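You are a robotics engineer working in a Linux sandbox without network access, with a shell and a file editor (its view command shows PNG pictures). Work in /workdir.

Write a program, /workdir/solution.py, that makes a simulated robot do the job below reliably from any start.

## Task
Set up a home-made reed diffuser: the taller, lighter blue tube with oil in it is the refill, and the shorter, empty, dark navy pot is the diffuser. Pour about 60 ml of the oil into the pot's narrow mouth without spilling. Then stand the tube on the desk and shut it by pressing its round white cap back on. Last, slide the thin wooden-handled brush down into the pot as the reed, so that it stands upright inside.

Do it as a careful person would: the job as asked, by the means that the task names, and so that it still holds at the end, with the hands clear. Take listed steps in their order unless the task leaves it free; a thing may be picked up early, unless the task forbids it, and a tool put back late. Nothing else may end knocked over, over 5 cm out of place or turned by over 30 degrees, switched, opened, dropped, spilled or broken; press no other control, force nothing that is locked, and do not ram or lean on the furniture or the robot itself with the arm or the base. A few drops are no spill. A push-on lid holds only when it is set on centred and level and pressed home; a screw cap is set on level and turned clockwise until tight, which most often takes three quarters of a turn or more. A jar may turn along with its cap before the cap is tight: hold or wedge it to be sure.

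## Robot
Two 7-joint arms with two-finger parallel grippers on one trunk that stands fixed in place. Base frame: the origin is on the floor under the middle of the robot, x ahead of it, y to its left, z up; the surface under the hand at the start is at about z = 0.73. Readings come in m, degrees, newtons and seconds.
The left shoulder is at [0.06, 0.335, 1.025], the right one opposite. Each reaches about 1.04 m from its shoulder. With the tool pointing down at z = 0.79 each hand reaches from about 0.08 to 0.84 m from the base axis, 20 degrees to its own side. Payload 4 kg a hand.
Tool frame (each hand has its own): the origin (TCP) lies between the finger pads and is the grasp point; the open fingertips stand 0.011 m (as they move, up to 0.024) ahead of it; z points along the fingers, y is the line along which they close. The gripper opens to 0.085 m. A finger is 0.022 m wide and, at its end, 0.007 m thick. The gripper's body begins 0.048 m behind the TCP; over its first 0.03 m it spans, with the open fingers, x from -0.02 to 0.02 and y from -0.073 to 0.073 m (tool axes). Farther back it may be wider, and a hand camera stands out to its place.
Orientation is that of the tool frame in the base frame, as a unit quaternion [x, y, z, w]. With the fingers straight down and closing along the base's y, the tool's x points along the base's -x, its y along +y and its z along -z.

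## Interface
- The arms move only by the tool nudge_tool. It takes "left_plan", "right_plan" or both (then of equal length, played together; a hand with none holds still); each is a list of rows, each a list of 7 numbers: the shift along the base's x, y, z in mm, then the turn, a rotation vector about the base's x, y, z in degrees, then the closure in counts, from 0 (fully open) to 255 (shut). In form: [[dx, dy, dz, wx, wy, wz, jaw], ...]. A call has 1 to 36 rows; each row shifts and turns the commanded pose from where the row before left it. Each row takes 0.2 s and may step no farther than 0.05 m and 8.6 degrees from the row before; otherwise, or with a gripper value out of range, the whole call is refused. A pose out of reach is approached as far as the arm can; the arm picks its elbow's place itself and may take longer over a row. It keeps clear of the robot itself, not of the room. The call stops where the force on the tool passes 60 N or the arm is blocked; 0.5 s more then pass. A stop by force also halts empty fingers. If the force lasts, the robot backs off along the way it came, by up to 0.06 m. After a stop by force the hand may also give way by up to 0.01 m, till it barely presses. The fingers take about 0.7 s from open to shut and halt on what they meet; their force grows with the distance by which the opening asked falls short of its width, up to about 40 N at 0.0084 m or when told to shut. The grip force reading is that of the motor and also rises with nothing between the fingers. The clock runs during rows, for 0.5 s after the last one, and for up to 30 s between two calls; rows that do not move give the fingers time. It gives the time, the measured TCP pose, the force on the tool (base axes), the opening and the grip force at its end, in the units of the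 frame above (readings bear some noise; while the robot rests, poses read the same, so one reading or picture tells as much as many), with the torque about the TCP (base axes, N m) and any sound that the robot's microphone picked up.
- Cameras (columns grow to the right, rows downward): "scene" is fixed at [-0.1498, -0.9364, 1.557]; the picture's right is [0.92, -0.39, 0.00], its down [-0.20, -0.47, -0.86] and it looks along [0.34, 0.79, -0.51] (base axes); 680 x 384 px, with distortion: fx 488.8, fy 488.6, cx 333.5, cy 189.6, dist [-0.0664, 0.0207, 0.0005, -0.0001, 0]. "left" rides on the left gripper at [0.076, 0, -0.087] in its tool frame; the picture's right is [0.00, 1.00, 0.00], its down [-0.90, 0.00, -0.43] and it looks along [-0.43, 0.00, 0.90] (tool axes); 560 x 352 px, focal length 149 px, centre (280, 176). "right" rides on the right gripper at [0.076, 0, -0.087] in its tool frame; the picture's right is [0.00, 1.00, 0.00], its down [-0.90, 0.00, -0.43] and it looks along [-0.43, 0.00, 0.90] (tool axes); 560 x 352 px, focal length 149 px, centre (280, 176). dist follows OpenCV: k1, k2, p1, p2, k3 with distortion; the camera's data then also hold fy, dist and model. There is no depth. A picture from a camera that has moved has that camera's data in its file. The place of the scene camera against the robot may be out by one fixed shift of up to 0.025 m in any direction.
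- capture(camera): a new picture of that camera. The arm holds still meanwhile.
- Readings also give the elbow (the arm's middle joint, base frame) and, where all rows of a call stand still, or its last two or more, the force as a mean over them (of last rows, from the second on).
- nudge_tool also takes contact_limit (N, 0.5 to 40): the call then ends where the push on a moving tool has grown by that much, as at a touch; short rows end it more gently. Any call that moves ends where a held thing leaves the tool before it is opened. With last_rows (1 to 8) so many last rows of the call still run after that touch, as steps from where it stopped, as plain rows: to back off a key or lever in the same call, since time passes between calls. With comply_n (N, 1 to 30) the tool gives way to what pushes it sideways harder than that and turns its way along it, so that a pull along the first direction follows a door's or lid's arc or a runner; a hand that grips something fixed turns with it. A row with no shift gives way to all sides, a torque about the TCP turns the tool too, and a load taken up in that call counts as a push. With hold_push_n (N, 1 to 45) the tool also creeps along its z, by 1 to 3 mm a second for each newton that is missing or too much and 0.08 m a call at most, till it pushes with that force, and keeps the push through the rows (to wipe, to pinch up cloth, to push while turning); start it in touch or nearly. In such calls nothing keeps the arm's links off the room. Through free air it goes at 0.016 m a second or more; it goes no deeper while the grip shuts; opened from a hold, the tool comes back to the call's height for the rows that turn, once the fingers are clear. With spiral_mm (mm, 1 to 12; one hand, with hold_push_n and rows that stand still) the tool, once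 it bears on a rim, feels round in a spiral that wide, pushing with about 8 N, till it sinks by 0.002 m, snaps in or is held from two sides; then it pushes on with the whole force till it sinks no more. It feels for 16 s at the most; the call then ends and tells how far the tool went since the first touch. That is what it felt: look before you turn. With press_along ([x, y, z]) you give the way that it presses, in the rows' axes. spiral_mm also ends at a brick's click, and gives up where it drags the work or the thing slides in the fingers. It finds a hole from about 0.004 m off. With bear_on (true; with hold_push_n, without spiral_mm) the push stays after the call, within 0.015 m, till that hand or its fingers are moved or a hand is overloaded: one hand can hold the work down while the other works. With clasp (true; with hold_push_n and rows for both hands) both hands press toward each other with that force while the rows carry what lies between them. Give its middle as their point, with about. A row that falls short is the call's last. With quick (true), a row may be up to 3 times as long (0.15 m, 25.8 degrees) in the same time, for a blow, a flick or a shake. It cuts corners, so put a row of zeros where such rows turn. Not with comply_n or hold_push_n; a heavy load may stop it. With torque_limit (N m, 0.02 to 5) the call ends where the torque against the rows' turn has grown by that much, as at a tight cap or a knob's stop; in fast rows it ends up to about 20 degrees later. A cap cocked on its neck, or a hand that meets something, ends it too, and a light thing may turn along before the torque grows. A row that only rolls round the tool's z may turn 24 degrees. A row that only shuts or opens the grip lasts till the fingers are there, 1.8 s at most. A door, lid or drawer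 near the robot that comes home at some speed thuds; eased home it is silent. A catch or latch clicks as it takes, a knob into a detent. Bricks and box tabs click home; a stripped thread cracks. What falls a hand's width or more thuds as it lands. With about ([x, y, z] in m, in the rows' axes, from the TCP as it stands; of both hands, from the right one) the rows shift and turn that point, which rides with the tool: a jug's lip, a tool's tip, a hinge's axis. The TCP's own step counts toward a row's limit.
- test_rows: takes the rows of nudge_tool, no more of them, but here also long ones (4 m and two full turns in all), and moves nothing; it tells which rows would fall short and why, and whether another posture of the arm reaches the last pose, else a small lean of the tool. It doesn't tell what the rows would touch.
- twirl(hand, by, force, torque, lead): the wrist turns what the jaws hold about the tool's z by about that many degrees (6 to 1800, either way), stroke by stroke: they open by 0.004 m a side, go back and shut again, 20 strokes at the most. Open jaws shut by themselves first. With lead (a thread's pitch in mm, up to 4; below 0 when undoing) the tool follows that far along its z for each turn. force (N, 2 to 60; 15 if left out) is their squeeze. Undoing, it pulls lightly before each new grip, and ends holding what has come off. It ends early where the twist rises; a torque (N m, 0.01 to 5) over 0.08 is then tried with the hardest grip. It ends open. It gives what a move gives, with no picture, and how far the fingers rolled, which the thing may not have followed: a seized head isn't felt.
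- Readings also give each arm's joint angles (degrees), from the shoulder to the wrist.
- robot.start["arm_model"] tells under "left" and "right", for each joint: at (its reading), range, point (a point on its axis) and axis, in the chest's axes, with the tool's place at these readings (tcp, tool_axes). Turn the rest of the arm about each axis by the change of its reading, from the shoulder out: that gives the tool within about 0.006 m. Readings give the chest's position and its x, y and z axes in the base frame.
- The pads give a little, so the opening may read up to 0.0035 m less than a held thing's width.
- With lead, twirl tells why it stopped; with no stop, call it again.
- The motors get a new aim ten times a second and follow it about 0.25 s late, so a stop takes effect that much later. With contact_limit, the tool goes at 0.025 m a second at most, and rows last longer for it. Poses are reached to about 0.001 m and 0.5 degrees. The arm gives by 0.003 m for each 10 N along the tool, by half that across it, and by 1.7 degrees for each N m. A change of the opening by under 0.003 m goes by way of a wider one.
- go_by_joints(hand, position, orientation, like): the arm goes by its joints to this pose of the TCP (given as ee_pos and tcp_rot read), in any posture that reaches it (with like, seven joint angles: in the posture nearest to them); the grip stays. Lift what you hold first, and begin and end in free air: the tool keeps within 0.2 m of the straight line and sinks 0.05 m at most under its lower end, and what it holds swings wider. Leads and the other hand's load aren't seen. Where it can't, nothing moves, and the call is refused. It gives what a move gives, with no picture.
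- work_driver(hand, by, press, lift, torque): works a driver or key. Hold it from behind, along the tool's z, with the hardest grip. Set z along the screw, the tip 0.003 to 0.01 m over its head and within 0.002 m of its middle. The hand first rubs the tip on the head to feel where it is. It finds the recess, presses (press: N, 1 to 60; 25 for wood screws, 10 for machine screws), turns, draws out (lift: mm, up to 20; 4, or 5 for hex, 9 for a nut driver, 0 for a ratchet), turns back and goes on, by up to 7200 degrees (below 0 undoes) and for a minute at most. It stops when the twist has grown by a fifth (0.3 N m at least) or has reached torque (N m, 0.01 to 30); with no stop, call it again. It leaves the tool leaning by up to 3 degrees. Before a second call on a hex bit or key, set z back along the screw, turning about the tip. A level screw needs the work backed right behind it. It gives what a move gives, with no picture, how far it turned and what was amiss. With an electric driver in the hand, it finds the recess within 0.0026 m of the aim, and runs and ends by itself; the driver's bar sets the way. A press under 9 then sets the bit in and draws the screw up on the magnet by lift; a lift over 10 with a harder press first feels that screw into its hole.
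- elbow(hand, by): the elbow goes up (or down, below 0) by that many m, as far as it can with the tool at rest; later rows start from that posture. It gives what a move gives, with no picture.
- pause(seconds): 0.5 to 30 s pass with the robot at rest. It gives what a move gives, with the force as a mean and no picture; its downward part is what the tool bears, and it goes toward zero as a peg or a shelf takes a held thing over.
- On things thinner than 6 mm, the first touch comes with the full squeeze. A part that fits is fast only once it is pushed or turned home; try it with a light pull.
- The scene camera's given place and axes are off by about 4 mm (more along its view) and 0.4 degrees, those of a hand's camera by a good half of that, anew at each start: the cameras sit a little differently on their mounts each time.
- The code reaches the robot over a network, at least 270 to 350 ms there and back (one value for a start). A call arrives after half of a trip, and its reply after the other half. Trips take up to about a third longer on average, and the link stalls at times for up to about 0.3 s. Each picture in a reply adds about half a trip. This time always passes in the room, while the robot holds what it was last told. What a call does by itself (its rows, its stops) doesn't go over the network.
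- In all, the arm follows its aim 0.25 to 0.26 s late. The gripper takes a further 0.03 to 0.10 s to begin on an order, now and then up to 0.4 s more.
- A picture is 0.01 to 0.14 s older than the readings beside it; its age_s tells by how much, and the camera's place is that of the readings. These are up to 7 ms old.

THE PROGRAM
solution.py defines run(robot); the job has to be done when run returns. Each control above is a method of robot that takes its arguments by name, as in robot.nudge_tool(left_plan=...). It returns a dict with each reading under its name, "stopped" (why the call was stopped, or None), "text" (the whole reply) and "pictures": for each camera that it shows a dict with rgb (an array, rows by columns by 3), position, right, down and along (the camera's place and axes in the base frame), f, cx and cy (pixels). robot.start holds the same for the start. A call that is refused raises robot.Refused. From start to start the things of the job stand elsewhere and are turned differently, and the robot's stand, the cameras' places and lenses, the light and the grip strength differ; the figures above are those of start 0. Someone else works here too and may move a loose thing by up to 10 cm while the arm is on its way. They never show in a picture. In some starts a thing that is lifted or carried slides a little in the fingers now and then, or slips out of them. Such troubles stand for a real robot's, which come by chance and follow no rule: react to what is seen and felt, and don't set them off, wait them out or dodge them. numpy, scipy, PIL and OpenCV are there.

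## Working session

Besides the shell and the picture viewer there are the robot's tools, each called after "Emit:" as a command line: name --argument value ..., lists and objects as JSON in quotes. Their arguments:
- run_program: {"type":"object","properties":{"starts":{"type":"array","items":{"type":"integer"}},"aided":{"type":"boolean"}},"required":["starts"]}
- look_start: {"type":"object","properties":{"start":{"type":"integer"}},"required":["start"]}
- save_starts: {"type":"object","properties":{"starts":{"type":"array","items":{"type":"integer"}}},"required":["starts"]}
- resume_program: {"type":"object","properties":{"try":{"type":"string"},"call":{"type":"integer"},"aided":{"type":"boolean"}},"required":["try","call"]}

Start 0 reads:
time_s: 0.0
left_ee_pos: [0.3925, 0.2394, 1.1731]
left_tcp_rot: [0.001, 1.0, 0.0, 0.0]
left_wrist_force: [0.8, -0.2, 0.0]
left_ft_torque: [0.01, 0.01, 0.03]
left_grip_width: 0.0854
left_grip_force: 0.2
left_joint angles: [-3.0, 5.3, -20.4, 78.0, 1.9, 97.0, 162.9]
left_elbow: [0.093, 0.3374, 1.4428]
right_ee_pos: [0.4346, -0.1496, 1.0867]
right_tcp_rot: [0.0, 1.0, 0.0, 0.0]
right_wrist_force: [0.0, -0.6, -1.2]
right_ft_torque: [-0.01, -0.02, 0.02]
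right_grip_width: 0.0851
right_grip_force: 0.1
right_joint angles: [-4.3, 19.0, -42.6, 81.3, 12.8, 84.6, 142.1]
right_elbow: [0.192, -0.3469, 1.4217]
chest position: [0.0002, -0.0002, 1.0248]
chest axes: [[1.0, -0.0004, 0.0], [0.0004, 1.0, 0.0], [0.0, 0.0, 1.0]]
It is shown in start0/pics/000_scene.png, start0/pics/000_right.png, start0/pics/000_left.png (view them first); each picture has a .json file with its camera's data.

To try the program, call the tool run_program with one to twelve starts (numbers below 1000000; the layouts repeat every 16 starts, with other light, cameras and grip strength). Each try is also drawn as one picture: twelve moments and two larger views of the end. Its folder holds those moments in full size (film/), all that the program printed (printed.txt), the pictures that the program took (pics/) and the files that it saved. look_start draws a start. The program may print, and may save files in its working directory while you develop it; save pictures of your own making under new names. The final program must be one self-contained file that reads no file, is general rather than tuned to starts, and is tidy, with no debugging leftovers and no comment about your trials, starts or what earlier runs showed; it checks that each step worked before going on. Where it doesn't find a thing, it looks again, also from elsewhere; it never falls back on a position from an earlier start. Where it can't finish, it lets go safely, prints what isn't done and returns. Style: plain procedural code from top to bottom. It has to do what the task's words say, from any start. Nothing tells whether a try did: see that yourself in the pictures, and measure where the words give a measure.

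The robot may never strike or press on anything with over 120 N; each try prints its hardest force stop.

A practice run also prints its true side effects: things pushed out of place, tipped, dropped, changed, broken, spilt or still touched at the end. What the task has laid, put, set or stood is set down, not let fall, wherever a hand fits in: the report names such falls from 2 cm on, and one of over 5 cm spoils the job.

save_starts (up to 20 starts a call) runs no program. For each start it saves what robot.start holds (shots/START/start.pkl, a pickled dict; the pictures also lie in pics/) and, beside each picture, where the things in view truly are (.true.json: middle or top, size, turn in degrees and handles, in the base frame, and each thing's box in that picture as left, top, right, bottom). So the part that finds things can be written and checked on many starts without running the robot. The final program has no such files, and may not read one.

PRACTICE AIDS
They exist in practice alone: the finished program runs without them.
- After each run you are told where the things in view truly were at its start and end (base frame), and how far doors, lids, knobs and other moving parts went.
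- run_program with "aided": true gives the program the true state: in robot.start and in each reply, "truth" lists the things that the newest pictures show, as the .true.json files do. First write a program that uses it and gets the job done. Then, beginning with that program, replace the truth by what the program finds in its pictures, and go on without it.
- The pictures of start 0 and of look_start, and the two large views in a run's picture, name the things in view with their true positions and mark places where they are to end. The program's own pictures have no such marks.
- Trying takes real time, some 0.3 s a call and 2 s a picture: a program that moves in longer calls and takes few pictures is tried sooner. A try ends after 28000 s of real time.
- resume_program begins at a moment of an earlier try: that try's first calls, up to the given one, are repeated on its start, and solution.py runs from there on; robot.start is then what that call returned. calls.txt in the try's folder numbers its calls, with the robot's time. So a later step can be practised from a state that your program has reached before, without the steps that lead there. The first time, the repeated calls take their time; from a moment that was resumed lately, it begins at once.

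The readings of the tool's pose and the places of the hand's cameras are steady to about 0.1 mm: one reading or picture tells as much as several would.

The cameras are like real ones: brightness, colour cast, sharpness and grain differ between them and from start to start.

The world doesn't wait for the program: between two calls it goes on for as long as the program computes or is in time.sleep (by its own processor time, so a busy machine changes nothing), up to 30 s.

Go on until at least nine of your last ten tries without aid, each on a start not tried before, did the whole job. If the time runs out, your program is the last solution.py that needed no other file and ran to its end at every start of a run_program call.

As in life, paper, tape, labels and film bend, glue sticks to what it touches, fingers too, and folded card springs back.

```bash
cd /workdir; ls -laR . | head -50; cat start0/pics/*.json; nproc; free -g; python3 -c "import cv2,scipy,numpy;print(cv2.__version__,scipy.__version__,numpy.__version__)"
```

```text
.:
total 16
drwxr-xr-x  4 agent agent 4096 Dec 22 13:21 .
drwxr-xr-x 22 root  root  4096 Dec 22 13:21 ..
drwxr-xr-x  2 agent agent 4096 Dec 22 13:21 pics
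drwxr-xr-x  3 agent agent 4096 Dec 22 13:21 start0

./pics:
total 8
drwxr-xr-x 2 agent agent 4096 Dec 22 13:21 .
drwxr-xr-x 4 agent agent 4096 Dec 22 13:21 ..

./start0:
total 12
drwxr-xr-x 3 agent agent 4096 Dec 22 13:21 .
drwxr-xr-x 4 agent agent 4096 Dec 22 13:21 ..
drwxr-xr-x 2 agent agent 4096 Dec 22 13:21 pics

./start0/pics:
total 912
drwxr-xr-x 2 agent agent   4096 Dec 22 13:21 .
drwxr-xr-x 3 agent agent   4096 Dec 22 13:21 ..
-rw-r--r-- 1 agent agent    194 Jan  1  1970 000_left.json
-rw-r--r-- 1 agent agent 271127 Jan  1  1970 000_left.png
-rw-r--r-- 1 agent agent    191 Jan  1  1970 000_right.json
-rw-r--r-- 1 agent agent 270313 Jan  1  1970 000_right.png
-rw-r--r-- 1 agent agent    277 Jan  1  1970 000_scene.json
-rw-r--r-- 1 agent agent 365875 Jan  1  1970 000_scene.png
{"position": [0.3174, 0.2388, 1.2598], "right": [0.0002, 1.0, -0.0012], "down": [0.902, 0.0003, 0.4316], "along": [0.4316, -0.0012, -0.902], "f": 149.2, "cx": 280.0, "cy": 176.0, "age_s": 0.024}{"position": [0.3591, -0.1484, 1.1732], "right": [0.0005, 1.0, -0.0012], "down": [0.9019, 0.0, 0.432], "along": [0.432, -0.0013, -0.9019], "f": 149.2, "cx": 280.0, "cy": 176.0, "age_s": 0.03}{"position": [-0.1498, -0.9364, 1.557], "right": [0.9208, -0.3901, 0.0], "down": [-0.199, -0.4698, -0.8601], "along": [0.3355, 0.7919, -0.5102], "f": 488.8, "cx": 333.5, "cy": 189.6, "fy": 488.6, "dist": [-0.0664, 0.0207, 0.0005, -0.0001, 0], "model": "radial", "age_s": 0.029}2
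               total        used        free      shared  buff/cache   available
Mem:               3           0           3           0           0           3
Swap:              0           0           0
4.12.0 1.16.1 2.3.5
```

View /workdir/start0/pics/000_scene.png

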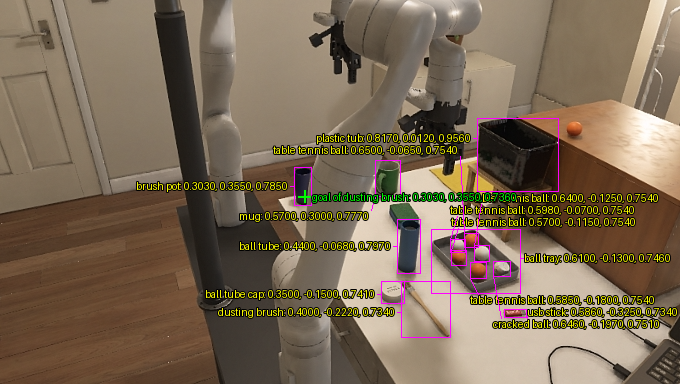

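View /workdir/start0/pics/000_right.png

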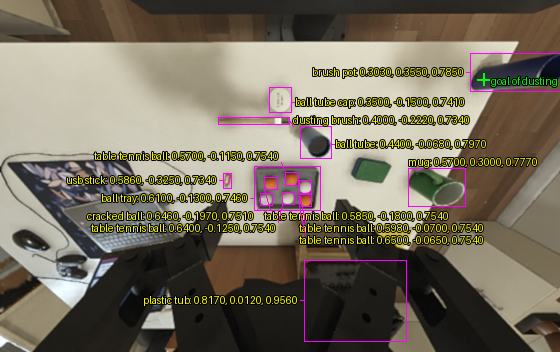

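View /workdir/start0/pics/000_left.png

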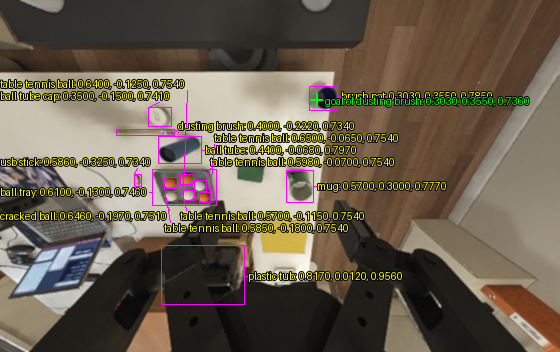

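Emit:
save_starts --starts '[0,1,2,3,4,5,6,7,8,9,10,11,12,13,14,15,16,17,18,19]'

```text
shots/0: start.pkl, pics/000_scene.true.json, pics/000_right.true.json, pics/000_left.true.json
shots/1: start.pkl, pics/000_scene.true.json, pics/000_right.true.json, pics/000_left.true.json
shots/2: start.pkl, pics/000_scene.true.json, pics/000_right.true.json, pics/000_left.true.json
shots/3: start.pkl, pics/000_scene.true.json, pics/000_right.true.json, pics/000_left.true.json
shots/4: start.pkl, pics/000_scene.true.json, pics/000_right.true.json, pics/000_left.true.json
shots/5: start.pkl, pics/000_scene.true.json, pics/000_right.true.json, pics/000_left.true.json
shots/6: start.pkl, pics/000_scene.true.json, pics/000_right.true.json, pics/000_left.true.json
shots/7: start.pkl, pics/000_scene.true.json, pics/000_right.true.json, pics/000_left.true.json
shots/8: start.pkl, pics/000_scene.true.json, pics/000_right.true.json, pics/000_left.true.json
shots/9: start.pkl, pics/000_scene.true.json, pics/000_right.true.json, pics/000_left.true.json
shots/10: start.pkl, pics/000_scene.true.json, pics/000_right.true.json, pics/000_left.true.json
shots/11: start.pkl, pics/000_scene.true.json, pics/000_right.true.json, pics/000_left.true.json
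shots/12: start.pkl, pics/000_scene.true.json, pics/000_right.true.json, pics/000_left.true.json
shots/13: start.pkl, pics/000_scene.true.json, pics/000_right.true.json, pics/000_left.true.json
shots/14: start.pkl, pics/000_scene.true.json, pics/000_right.true.json, pics/000_left.true.json
shots/15: start.pkl, pics/000_scene.true.json, pics/000_right.true.json, pics/000_left.true.json
shots/16: start.pkl, pics/000_scene.true.json, pics/000_right.true.json, pics/000_left.true.json
shots/17: start.pkl, pics/000_scene.true.json, pics/000_right.true.json, pics/000_left.true.json
shots/18: start.pkl, pics/000_scene.true.json, pics/000_right.true.json, pics/000_left.true.json
shots/19: start.pkl, pics/000_scene.true.json, pics/000_right.true.json, pics/000_left.true.json
```

```bash
cd /workdir; ls shots/0 shots/0/pics; cat shots/0/pics/000_scene.true.json; echo; python3 -c "
import pickle
d=pickle.load(open('shots/0/start.pkl','rb'))
for k,v in d.items():
    if k=='pictures':
        for c,p in v.items(): print(c,{a:(b if a!='rgb' else b.shape) for a,b in p.items()})
    else: print(k,':',v)
"
```

```text
shots/0:
pics
start.pkl

shots/0/pics:
000_left.json
000_left.png
000_left.true.json
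000_right.json
000_right.png
000_right.true.json
000_scene.json
000_scene.png
000_scene.true.json
{"time_s": 0.0, "things": [{"name": "ball tube", "centre": [0.44, -0.068, 0.797], "size": [0.049, 0.049, 0.135], "yaw": 120.0, "tilt": 0, "foot_top_z": [0.73, 0.865], "box": [397, 219, 420, 273]}, {"name": "brush pot", "centre": [0.303, 0.355, 0.785], "size": [0.052, 0.052, 0.11], "yaw": -98.0, "tilt": 0, "foot_top_z": [0.73, 0.84], "box": [294, 167, 311, 205]}, {"name": "dusting brush", "centre": [0.4, -0.222, 0.734], "size": [0.018, 0.008, 0.196], "yaw": -180.0, "tilt": 89, "foot_top_z": [0.728, 0.739], "box": [401, 281, 450, 337]}, {"name": "brush pot", "top": [0.303, 0.355, 0.736], "size": [0.034, 0.034], "yaw": -98.0}, {"name": "ball tube cap", "centre": [0.35, -0.15, 0.741], "size": [0.056, 0.056, 0.022], "yaw": 180.0, "tilt": 0, "foot_top_z": [0.73, 0.752], "box": [381, 281, 404, 303]}, {"name": "table tennis ball", "centre": [0.57, -0.115, 0.754], "size": [0.04, 0.04, 0.04], "yaw": -15.0, "tilt": 0, "foot_top_z": [0.734, 0.774], "box": [451, 250, 466, 265]}, {"name": "table tennis ball", "centre": [0.585, -0.18, 0.754], "size": [0.04, 0.04, 0.04], "yaw": 179.0, "tilt": 0, "foot_top_z": [0.734, 0.774], "box": [470, 262, 486, 278]}, {"name": "table tennis ball", "centre": [0.598, -0.07, 0.754], "size": [0.04, 0.04, 0.04], "yaw": -112.0, "tilt": 0, "foot_top_z": [0.734, 0.774], "box": [450, 239, 465, 252]}, {"name": "ball tray", "centre": [0.61, -0.13, 0.746], "size": [0.15, 0.2, 0.032], "yaw": 180.0, "tilt": 0, "foot_top_z": [0.73, 0.762], "box": [431, 229, 520, 293]}, {"name": "table tennis ball", "centre": [0.64, -0.125, 0.754], "size": [0.04, 0.04, 0.04], "yaw": 82.0, "tilt": 0, "foot_top_z": [0.734, 0.774], "box": [474, 245, 489, 261]}, {"name": "cracked ball", "centre":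 [0.646, -0.197, 0.751], "size": [0.04, 0.04, 0.034], "yaw": -83.0, "tilt": 24, "foot_top_z": [0.726, 0.775], "box": [493, 261, 510, 276]}, {"name": "table tennis ball", "centre": [0.65, -0.065, 0.754], "size": [0.04, 0.04, 0.04], "yaw": 151.0, "tilt": 0, "foot_top_z": [0.734, 0.774], "box": [464, 233, 478, 247]}, {"name": "usb stick", "centre": [0.586, -0.325, 0.734], "size": [0.018, 0.008, 0.051], "yaw": -110.0, "tilt": 90, "foot_top_z": [0.73, 0.738], "box": [504, 309, 526, 317]}, {"name": "plastic tub", "centre": [0.817, 0.012, 0.956], "size": [0.136, 0.204, 0.136], "yaw": 180.0, "tilt": 0, "foot_top_z": [0.888, 1.024], "box": [477, 118, 558, 191]}, {"name": "mug", "centre": [0.57, 0.3, 0.777], "size": [0.116, 0.078, 0.095], "yaw": -140.0, "tilt": 0, "foot_top_z": [0.73, 0.825], "handles": [[0.529, 0.265, 0.785]], "box": [375, 160, 400, 196]}]}
stopped : None
text : time_s: 0.0
left_ee_pos: [0.3925, 0.2394, 1.1731]
left_tcp_rot: [0.001, 1.0, 0.0, 0.0]
left_wrist_force: [0.8, -0.2, 0.0]
left_ft_torque: [0.01, 0.01, 0.03]
left_grip_width: 0.0854
left_grip_force: 0.2
left_joint angles: [-3.0, 5.3, -20.4, 78.0, 1.9, 97.0, 162.9]
left_elbow: [0.093, 0.3374, 1.4428]
right_ee_pos: [0.4346, -0.1496, 1.0867]
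right_tcp_rot: [0.0, 1.0, 0.0, 0.0]
right_wrist_force: [0.0, -0.6, -1.2]
right_ft_torque: [-0.01, -0.02, 0.02]
right_grip_width: 0.0851
right_grip_force: 0.1
right_joint angles: [-4.3, 19.0, -42.6, 81.3, 12.8, 84.6, 142.1]
right_elbow: [0.192, -0.3469, 1.4217]
chest position: [0.0002, -0.0002, 1.0248]
chest axes: [[1.0, -0.0004, 0.0], [0.0004, 1.0, 0.0], [0.0, 0.0, 1.0]]
time_s : 0.0
left_ee_pos : [0.3925, 0.2394, 1.1731]
left_tcp_rot : [0.001, 1.0, 0.0, 0.0]
left_wrist_force : [0.8, -0.2, 0.0]
left_ft_torque : [0.01, 0.01, 0.03]
left_grip_width : 0.0854
left_grip_force : 0.2
left_joint angles : [-3.0, 5.3, -20.4, 78.0, 1.9, 97.0, 162.9]
left_elbow : [0.093, 0.3374, 1.4428]
right_ee_pos : [0.4346, -0.1496, 1.0867]
right_tcp_rot : [0.0, 1.0, 0.0, 0.0]
right_wrist_force : [0.0, -0.6, -1.2]
right_ft_torque : [-0.01, -0.02, 0.02]
right_grip_width : 0.0851
right_grip_force : 0.1
right_joint angles : [-4.3, 19.0, -42.6, 81.3, 12.8, 84.6, 142.1]
right_elbow : [0.192, -0.3469, 1.4217]
chest position : [0.0002, -0.0002, 1.0248]
chest axes : [[1.0, -0.0004, 0.0], [0.0004, 1.0, 0.0], [0.0, 0.0, 1.0]]
scene {'position': array([-0.1498, -0.9364,  1.557 ]), 'right': array([ 0.9208, -0.3901,  0.    ]), 'down': array([-0.199 , -0.4698, -0.8601]), 'along': array([ 0.3355,  0.7919, -0.5102]), 'f': 488.8, 'cx': 333.5, 'cy': 189.6, 'fy': 488.6, 'dist': array([-0.0664,  0.0207,  0.0005, -0.0001,  0.    ]), 'model': 'radial', 'age_s': 0.029, 'rgb': (384, 680, 3)}
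right {'position': array([ 0.3591, -0.1484,  1.1732]), 'right': array([ 5.0e-04,  1.0e+00, -1.2e-03]), 'down': array([0.9019, 0.    , 0.432 ]), 'along': array([ 0.432 , -0.0013, -0.9019]), 'f': 149.2, 'cx': 280.0, 'cy': 176.0, 'age_s': 0.03, 'rgb': (352, 560, 3)}
left {'position': array([0.3174, 0.2388, 1.2598]), 'right': array([ 2.0e-04,  1.0e+00, -1.2e-03]), 'down': array([9.020e-01, 3.000e-04, 4.316e-01]), 'along': array([ 0.4316, -0.0012, -0.902 ]), 'f': 149.2, 'cx': 280.0, 'cy': 176.0, 'age_s': 0.024, 'rgb': (352, 560, 3)}
arm_model : {'left': {'at': [-2.97, 5.31, -20.4, 77.98, 1.87, 97.03, 162.9], 'range': [[-175.0, 175.0], [-126.0, 126.0], [-175.0, 175.0], [2.0, 145.0], [-175.0, 175.0], [-117.0, 117.0], [-175.0, 175.0]], 'point': [[0.06, 0.33, -0.1284], [0.0597, 0.3354, 0.0], [0.0788, 0.3427, 0.2095], [0.0964, 0.3377, 0.4192], [0.2922, 0.2707, 0.4449], [0.3926, 0.2395, 0.4579], [0.3926, 0.2394, 0.2904]], 'axis': [[0.0, 0.0, -1.0], [-0.0517, 0.9987, 0.0], [0.0924, 0.0048, 0.9957], [0.2982, 0.954, -0.0323], [0.9485, -0.2923, 0.1225], [0.2945, 0.9556, 0.0001], [0.0001, 0.0, -1.0]], 'slides': [False, False, False, False, False, False, False], 'tcp': [0.3926, 0.2394, 0.1484], 'tool_axes': [[-1.0, 0.0005, -0.0001], [0.0005, 1.0, 0.0], [0.0001, 0.0, -1.0]]}, 'right': {'at': [-4.34, 18.97, -42.63, 81.31, 12.78, 84.62, 142.05], 'range': [[-175.0, 175.0], [-126.0, 126.0], [-175.0, 175.0], [2.0, 145.0], [-175.0, 175.0], [-117.0, 117.0], [-175.0, 175.0]], 'point': [[0.06, -0.33, -0.1284], [0.0596, -0.3354, 0.0], [0.1273, -0.3469, 0.1989], [0.1918, -0.3471, 0.3993], [0.3518, -0.2146, 0.3812], [0.4349, -0.1496, 0.3713], [0.4348, -0.1494, 0.2038]], 'axis': [[0.0, 0.0, 1.0], [0.0756, 0.9971, 0.0], [-0.3242, 0.0246, -0.9457], [-0.583, 0.782, 0.2202], [-0.7854, -0.6119, 0.0936], [-0.6146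, 0.7889, 0.0], [-0.0002, -0.0001, 1.0]], 'slides': [False, False, False, False, False, False, False], 'tcp': [0.4348, -0.1494, 0.0618], 'tool_axes': [[-1.0, 0.0004, -0.0002], [0.0004, 1.0, 0.0001], [0.0002, 0.0001, -1.0]]}}
```

```bash
cd /workdir; mkdir -p dev; cat > dev/ls.py <<'E'
import pickle,json,sys
for s in range(20):
    d=pickle.load(open(f'shots/{s}/start.pkl','rb'))
    T={}
    for c in ['scene','left','right']:
        for t in json.load(open(f'shots/{s}/pics/000_{c}.true.json'))['things']:
            if 'centre' in t: T.setdefault(t['name'],(t,[]))[1].append(c[0])
    print(s,'L',d['left_ee_pos'],'R',d['right_ee_pos'],'chest',d['chest position'],d['chest axes'][0],'cam',d['pictures']['scene']['position'],d['pictures']['scene']['f'],d['pictures']['left']['f'])
    for n,(t,c) in T.items():
        if 'tennis' in n or 'cracked' in n: continue
        print('    ',n,t['centre'],t['size'],t['yaw'],t['tilt'],t['foot_top_z'],''.join(c))
E
python3 dev/ls.py
python3 -c "
from PIL import Image
for c in ['scene','right','left']:
  for k in range(2):
    ims=[Image.open(f'shots/{s}/pics/000_{c}.png') for s in range(k*9,k*9+9)]
    w,h=ims[0].size
    M=Image.new('RGB',(3*w,3*h))
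    for i,m in enumerate(ims): M.paste(m,((i%3)*w,(i//3)*h))
    M.save(f'dev/m_{c}{k}.png')
"
```

```text
0 L [0.3925, 0.2394, 1.1731] R [0.4346, -0.1496, 1.0867] chest [0.0002, -0.0002, 1.0248] [1.0, -0.0004, 0.0] cam [-0.1498 -0.9364  1.557 ] 488.8 149.2
     ball tube [0.44, -0.068, 0.797] [0.049, 0.049, 0.135] 120.0 0 [0.73, 0.865] slr
     brush pot [0.303, 0.355, 0.785] [0.052, 0.052, 0.11] -98.0 0 [0.73, 0.84] slr
     dusting brush [0.4, -0.222, 0.734] [0.018, 0.008, 0.196] -180.0 89 [0.728, 0.739] slr
     ball tube cap [0.35, -0.15, 0.741] [0.056, 0.056, 0.022] 180.0 0 [0.73, 0.752] slr
     ball tray [0.61, -0.13, 0.746] [0.15, 0.2, 0.032] 180.0 0 [0.73, 0.762] slr
     usb stick [0.586, -0.325, 0.734] [0.018, 0.008, 0.051] -110.0 90 [0.73, 0.738] slr
     plastic tub [0.817, 0.012, 0.956] [0.136, 0.204, 0.136] 180.0 0 [0.888, 1.024] slr
     mug [0.57, 0.3, 0.777] [0.116, 0.078, 0.095] -140.0 0 [0.73, 0.825] slr
1 L [0.4494, 0.098, 1.0803] R [0.4093, -0.2094, 1.1125] chest [-0.0001, -0.0001, 1.0248] [1.0, 0.0, 0.0] cam [0.7548 0.241  1.6164] 488.8 149.2
     ball tube [0.483, -0.156, 0.797] [0.049, 0.049, 0.135] -108.0 0 [0.73, 0.865] slr
     brush pot [0.312, 0.259, 0.785] [0.052, 0.052, 0.11] 65.0 0 [0.73, 0.84] slr
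     dusting brush [0.4, -0.272, 0.734] [0.018, 0.008, 0.196] -180.0 89 [0.728, 0.739] slrTraceback (most recent call last):
  File "/workdir/dev/ls.py", line 11, in <module>
    print('    ',n,t['centre'],t['size'],t['yaw'],t['tilt'],t['foot_top_z'],''.join(c))
                               ~^^^^^^^^
KeyError: 'size'
```

View /workdir/dev/m_scene0.png

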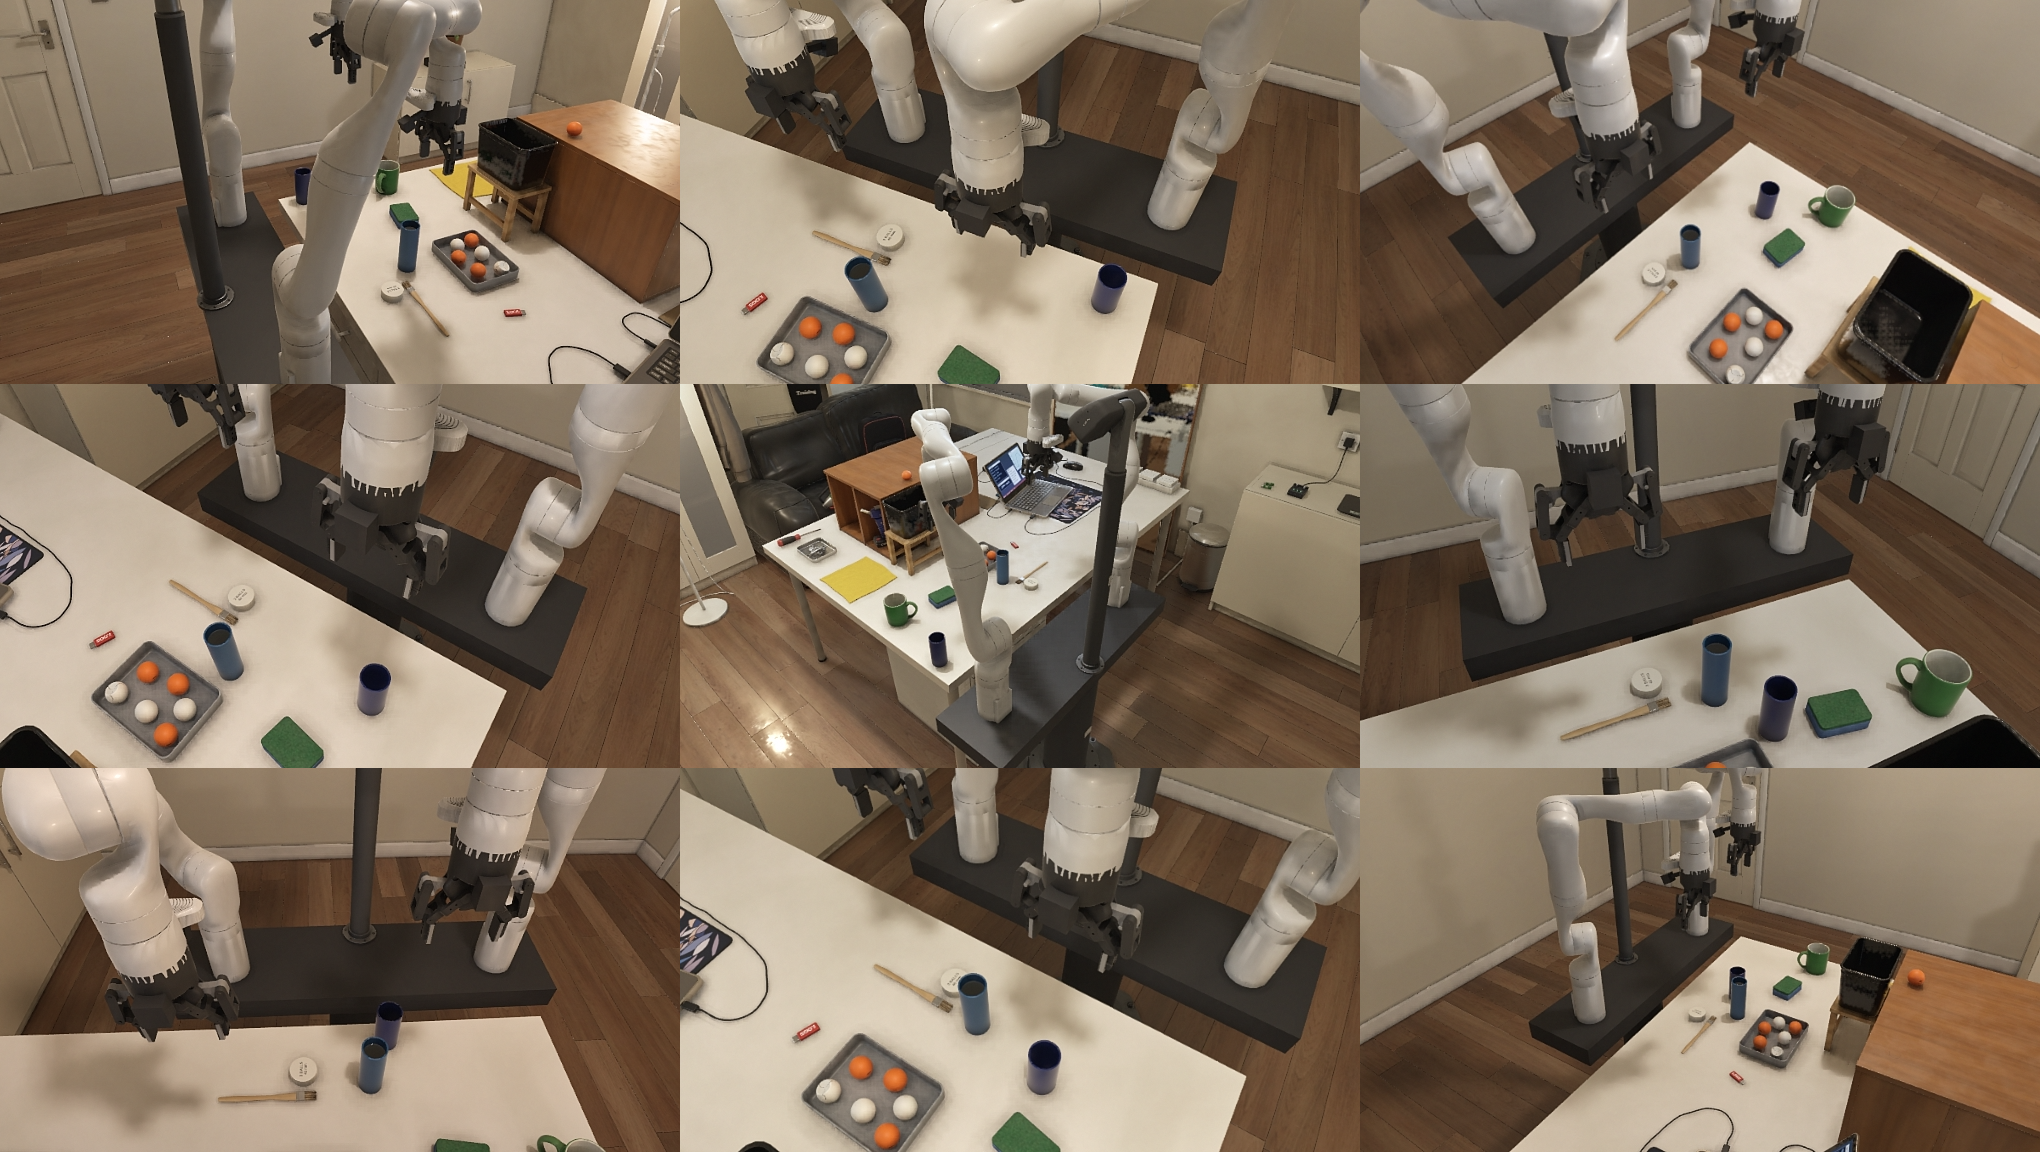

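View /workdir/dev/m_right0.png

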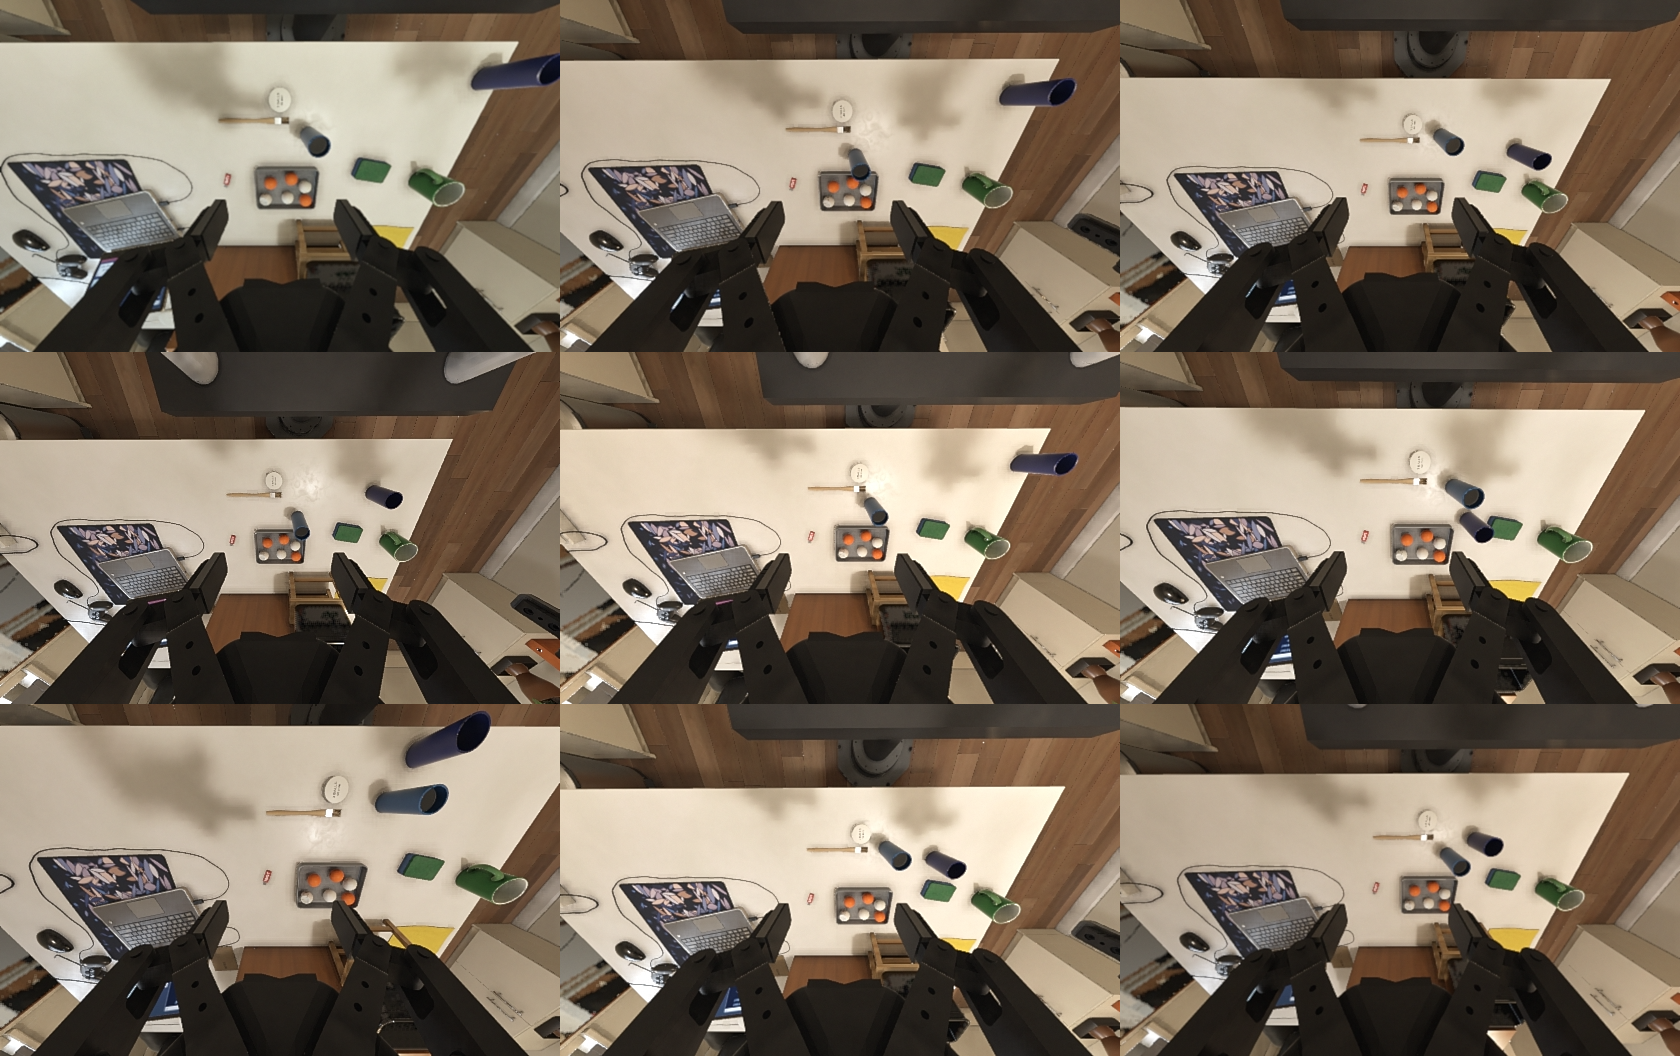

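```bash
cd /workdir; cat > dev/ls.py <<'E'
import pickle,json,sys
for s in range(20):
    d=pickle.load(open(f'shots/{s}/start.pkl','rb'))
    T={}
    for c in ['scene','left','right']:
        for t in json.load(open(f'shots/{s}/pics/000_{c}.true.json'))['things']:
            if 'centre' in t and 'size' in t: T.setdefault(t['name'],(t,[]))[1].append(c[0])
    print(s,'L',d['left_ee_pos'],'R',d['right_ee_pos'],'cam',d['pictures']['scene']['position'],d['pictures']['scene']['f'],d['pictures']['left']['f'])
    print('     ',' | '.join(f"{n.split()[-1]} {T[n][0]['centre']} {T[n][0]['yaw']}" for n in ['ball tube','brush pot','dusting brush','ball tube cap','ball tray'] if n in T), [T[n][0]['size'] for n in ['ball tube','brush pot']] if s<4 else '')
E
python3 dev/ls.py; grep -o '{[^{]*}' shots/1/pics/000_scene.true.json | head -8
```

```text
0 L [0.3925, 0.2394, 1.1731] R [0.4346, -0.1496, 1.0867] cam [-0.1498 -0.9364  1.557 ] 488.8 149.2
      tube [0.44, -0.068, 0.797] 120.0 | pot [0.303, 0.355, 0.785] -98.0 | brush [0.4, -0.222, 0.734] -180.0 | cap [0.35, -0.15, 0.741] 180.0 | tray [0.61, -0.13, 0.746] 180.0 [[0.049, 0.049, 0.135], [0.052, 0.052, 0.11]]
1 L [0.4494, 0.098, 1.0803] R [0.4093, -0.2094, 1.1125] cam [0.7548 0.241  1.6164] 488.8 149.2
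      tube [0.483, -0.156, 0.797] -108.0 | pot [0.312, 0.259, 0.785] 65.0 | brush [0.4, -0.272, 0.734] -180.0 | cap [0.35, -0.2, 0.741] 180.0 | tray [0.61, -0.18, 0.746] -180.0 [[0.049, 0.049, 0.135], [0.052, 0.052, 0.11]]
2 L [0.425, 0.1758, 1.1516] R [0.419, -0.1894, 1.133] cam [ 0.7345 -0.3924  1.5773] 370.7 149.2
      tube [0.437, -0.057, 0.797] -86.0 | pot [0.485, 0.196, 0.785] -75.0 | brush [0.45, -0.222, 0.734] -180.0 | cap [0.4, -0.15, 0.741] 180.0 [[0.049, 0.049, 0.135], [0.052, 0.052, 0.11]]
3 L [0.4217, 0.1833, 1.1541] R [0.3528, -0.1304, 1.1743] cam [0.7088 0.3088 1.5422] 462.0 149.2
      tube [0.485, -0.064, 0.797] -47.0 | pot [0.393, 0.196, 0.785] 116.0 | brush [0.4, -0.222, 0.734] -180.0 | cap [0.35, -0.15, 0.741] 180.0 [[0.049, 0.049, 0.135], [0.052, 0.052, 0.11]]
4 L [0.4381, 0.1393, 1.1386] R [0.3805, -0.2586, 1.1569] cam [-0.5638  0.9765  1.8963] 488.8 149.2
      tube [0.454, -0.153, 0.797] 92.0 | pot [0.322, 0.301, 0.785] 2.0 | brush [0.4, -0.272, 0.734] -180.0 | cap [0.35, -0.2, 0.741] 180.0 
5 L [0.4489, 0.1001, 1.1171] R [0.4111, -0.2065, 1.0965] cam [ 0.9143 -0.2992  1.4168] 476.5 149.2
      tube [0.417, -0.045, 0.797] -155.0 | pot [0.52, 0.017, 0.785] 85.0 | brush [0.4, -0.222, 0.734] -180.0 | cap [0.35, -0.15, 0.741] 180.0 | tray [0.61, -0.13, 0.746] -180.0 
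6 L [0.3663, 0.0854, 1.1364] R [0.4635, -0.2839, 1.0714] cam [ 0.7615 -0.1179  1.5191] 424.5 149.2
      tube [0.376, -0.015, 0.797] 63.0 | pot [0.279, 0.028, 0.785] 151.0 | brush [0.4, -0.222, 0.734] -180.0 | cap [0.35, -0.15, 0.741] 180.0 | tray [0.61, -0.13, 0.746] 180.0 
7 L [0.4502, 0.0935, 1.0912] R [0.4089, -0.2105, 1.1179] cam [0.7585 0.2229 1.5301] 482.8 149.2
      tube [0.447, -0.066, 0.797] -112.0 | pot [0.481, 0.093, 0.785] -67.0 | brush [0.45, -0.222, 0.734] -180.0 | cap [0.4, -0.15, 0.741] 180.0 
8 L [0.3657, 0.0876, 1.1653] R [0.3948, -0.2354, 1.1362] cam [ 0.9876 -1.1983  1.7198] 488.8 149.2
      tube [0.457, -0.074, 0.797] 124.0 | pot [0.409, 0.01, 0.785] 139.0 | brush [0.4, -0.222, 0.734] -180.0 | cap [0.35, -0.15, 0.741] 180.0 
9 L [0.5406, 0.056, 1.0885] R [0.4231, -0.3415, 1.082] cam [0.7453 0.2315 1.5104] 459.0 149.2
      tube [0.456, -0.059, 0.797] -24.0 | pot [0.567, -0.033, 0.785] -17.0 | brush [0.45, -0.272, 0.734] -180.0 | cap [0.4, -0.2, 0.741] 180.0 
10 L [0.3657, 0.0883, 1.1498] R [0.4199, -0.1872, 1.1379] cam [0.7563 0.0887 1.5563] 488.8 149.2
      tube [0.398, -0.071, 0.797] 34.0 | pot [0.34, 0.163, 0.785] 102.0 | brush [0.4, -0.222, 0.734] -180.0 | cap [0.35, -0.15, 0.741] 180.0 | tray [0.61, -0.13, 0.746] 180.0 
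11 L [0.4547, 0.0685, 1.0969] R [0.3934, -0.2379, 1.1592] cam [0.9869 0.0435 1.836 ] 488.8 149.2
      tube [0.505, -0.055, 0.797] -123.0 | pot [0.396, -0.064, 0.785] 132.0 | brush [0.45, -0.272, 0.734] -180.0 | cap [0.4, -0.2, 0.741] 180.0 
12 L [0.5417, 0.043, 1.0888] R [0.3897, -0.3787, 1.1707] cam [ 0.9033 -0.4779  1.8465] 488.8 149.2
      tube [0.495, -0.145, 0.797] -85.0 | pot [0.364, -0.116, 0.785] -39.0 | brush [0.4, -0.272, 0.734] -180.0 | tray [0.61, -0.18, 0.746] -180.0 
13 L [0.373, 0.269, 1.1357] R [0.3703, -0.0655, 1.1734] cam [ 0.8289 -0.3391  1.4532] 385.9 149.2
      tube [0.394, 0.042, 0.797] -61.0 | pot [0.41, 0.336, 0.785] -92.0 | brush [0.4, -0.172, 0.734] -180.0 | cap [0.35, -0.1, 0.741] 180.0 
14 L [0.5405, 0.0586, 1.0776] R [0.3545, -0.2933, 1.153] cam [ 0.884  -0.1609  1.4951] 456.7 149.2
      tube [0.489, -0.12, 0.797] -121.0 | pot [0.347, 0.058, 0.785] -38.0 | brush [0.4, -0.222, 0.734] -180.0 | cap [0.35, -0.15, 0.741] 180.0 | tray [0.61, -0.13, 0.746] 180.0 
15 L [0.41, 0.2083, 1.1252] R [0.3524, -0.1316, 1.156] cam [ 0.7318 -0.4181  1.5642] 363.4 149.2
      tube [0.489, -0.079, 0.797] -66.0 | pot [0.45, 0.331, 0.785] -115.0 | brush [0.4, -0.222, 0.734] -180.0 | cap [0.35, -0.15, 0.741] 180.0 
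16 L [0.3991, 0.2284, 1.1515] R [0.4356, -0.1469, 1.1422] cam [0.3794 1.0435 1.6156] 488.8 149.2
      tube [0.44, -0.068, 0.797] 120.0 | pot [0.303, 0.355, 0.785] -98.0 | brush [0.4, -0.222, 0.734] -180.0 | cap [0.35, -0.15, 0.741] 180.0 | tray [0.61, -0.13, 0.746] 180.0 
17 L [0.371, 0.0616, 1.1541] R [0.3918, -0.2417, 1.1237] cam [ 0.7443 -0.2508  1.6481] 423.6 149.2
      tube [0.483, -0.156, 0.797] -108.0 | pot [0.312, 0.259, 0.785] 65.0 | brush [0.4, -0.272, 0.734] -180.0 | cap [0.35, -0.2, 0.741] 180.0 | tray [0.61, -0.18, 0.746] 180.0 
18 L [0.4313, 0.1589, 1.1277] R [0.4175, -0.1925, 1.0751] cam [0.79   0.2315 1.5734] 464.6 149.2
      tube [0.437, -0.057, 0.797] -86.0 | pot [0.485, 0.196, 0.785] -75.0 | brush [0.45, -0.222, 0.734] -180.0 | cap [0.4, -0.15, 0.741] 180.0 | tray [0.66, -0.13, 0.746] 180.0 
19 L [0.3435, 0.1535, 1.1644] R [0.4265, -0.1712, 1.1396] cam [-0.0024  0.8922  1.5268] 488.8 149.2
      tube [0.485, -0.064, 0.797] -47.0 | pot [0.393, 0.196, 0.785] 116.0 | brush [0.4, -0.222, 0.734] -180.0 | cap [0.35, -0.15, 0.741] 180.0 | tray [0.61, -0.13, 0.746] 180.0 
{"name": "ball tube", "centre": [0.483, -0.156, 0.797], "size": [0.049, 0.049, 0.135], "yaw": -108.0, "tilt": 0, "foot_top_z": [0.73, 0.865], "box": [164, 256, 208, 313]}
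{"name": "brush pot", "centre": [0.312, 0.259, 0.785], "size": [0.052, 0.052, 0.11], "yaw": 65.0, "tilt": 0, "foot_top_z": [0.73, 0.84], "box": [411, 263, 447, 314]}
{"name": "dusting brush", "centre": [0.4, -0.272, 0.734], "size": [0.018, 0.008, 0.196], "yaw": -180.0, "tilt": 89, "foot_top_z": [0.728, 0.739], "box": [132, 230, 211, 266]}
{"name": "brush pot", "top": [0.312, 0.259, 0.736], "size": [0.034, 0.034], "yaw": 65.0}
{"name": "sponge", "centre": [0.545, 0.08, 0.746], "corners": [[0.567, 0.031, 0.733], [0.582, 0.119, 0.733], [0.523, 0.129, 0.747], [0.508, 0.041, 0.759]], "top_z": 0.762, "box": [257, 345, 320, 392]}
{"name": "mug", "centre": [0.57, 0.25, 0.777], "size": [0.116, 0.078, 0.095], "yaw": -140.0, "tilt": 0, "foot_top_z": [0.73, 0.825], "handles": [[0.529, 0.216, 0.785]], "box": [361, 387, 372, 392]}
{"name": "ball tube cap", "centre": [0.35, -0.2, 0.741], "size": [0.056, 0.056, 0.022], "yaw": 180.0, "tilt": 0, "foot_top_z": [0.73, 0.752], "box": [196, 224, 225, 252]}
{"name": "table tennis ball", "centre": [0.57, -0.165, 0.754], "size": [0.04, 0.04, 0.04], "yaw": -15.0, "tilt": 0, "foot_top_z": [0.734, 0.774], "box": [153, 323, 175, 345]}
```

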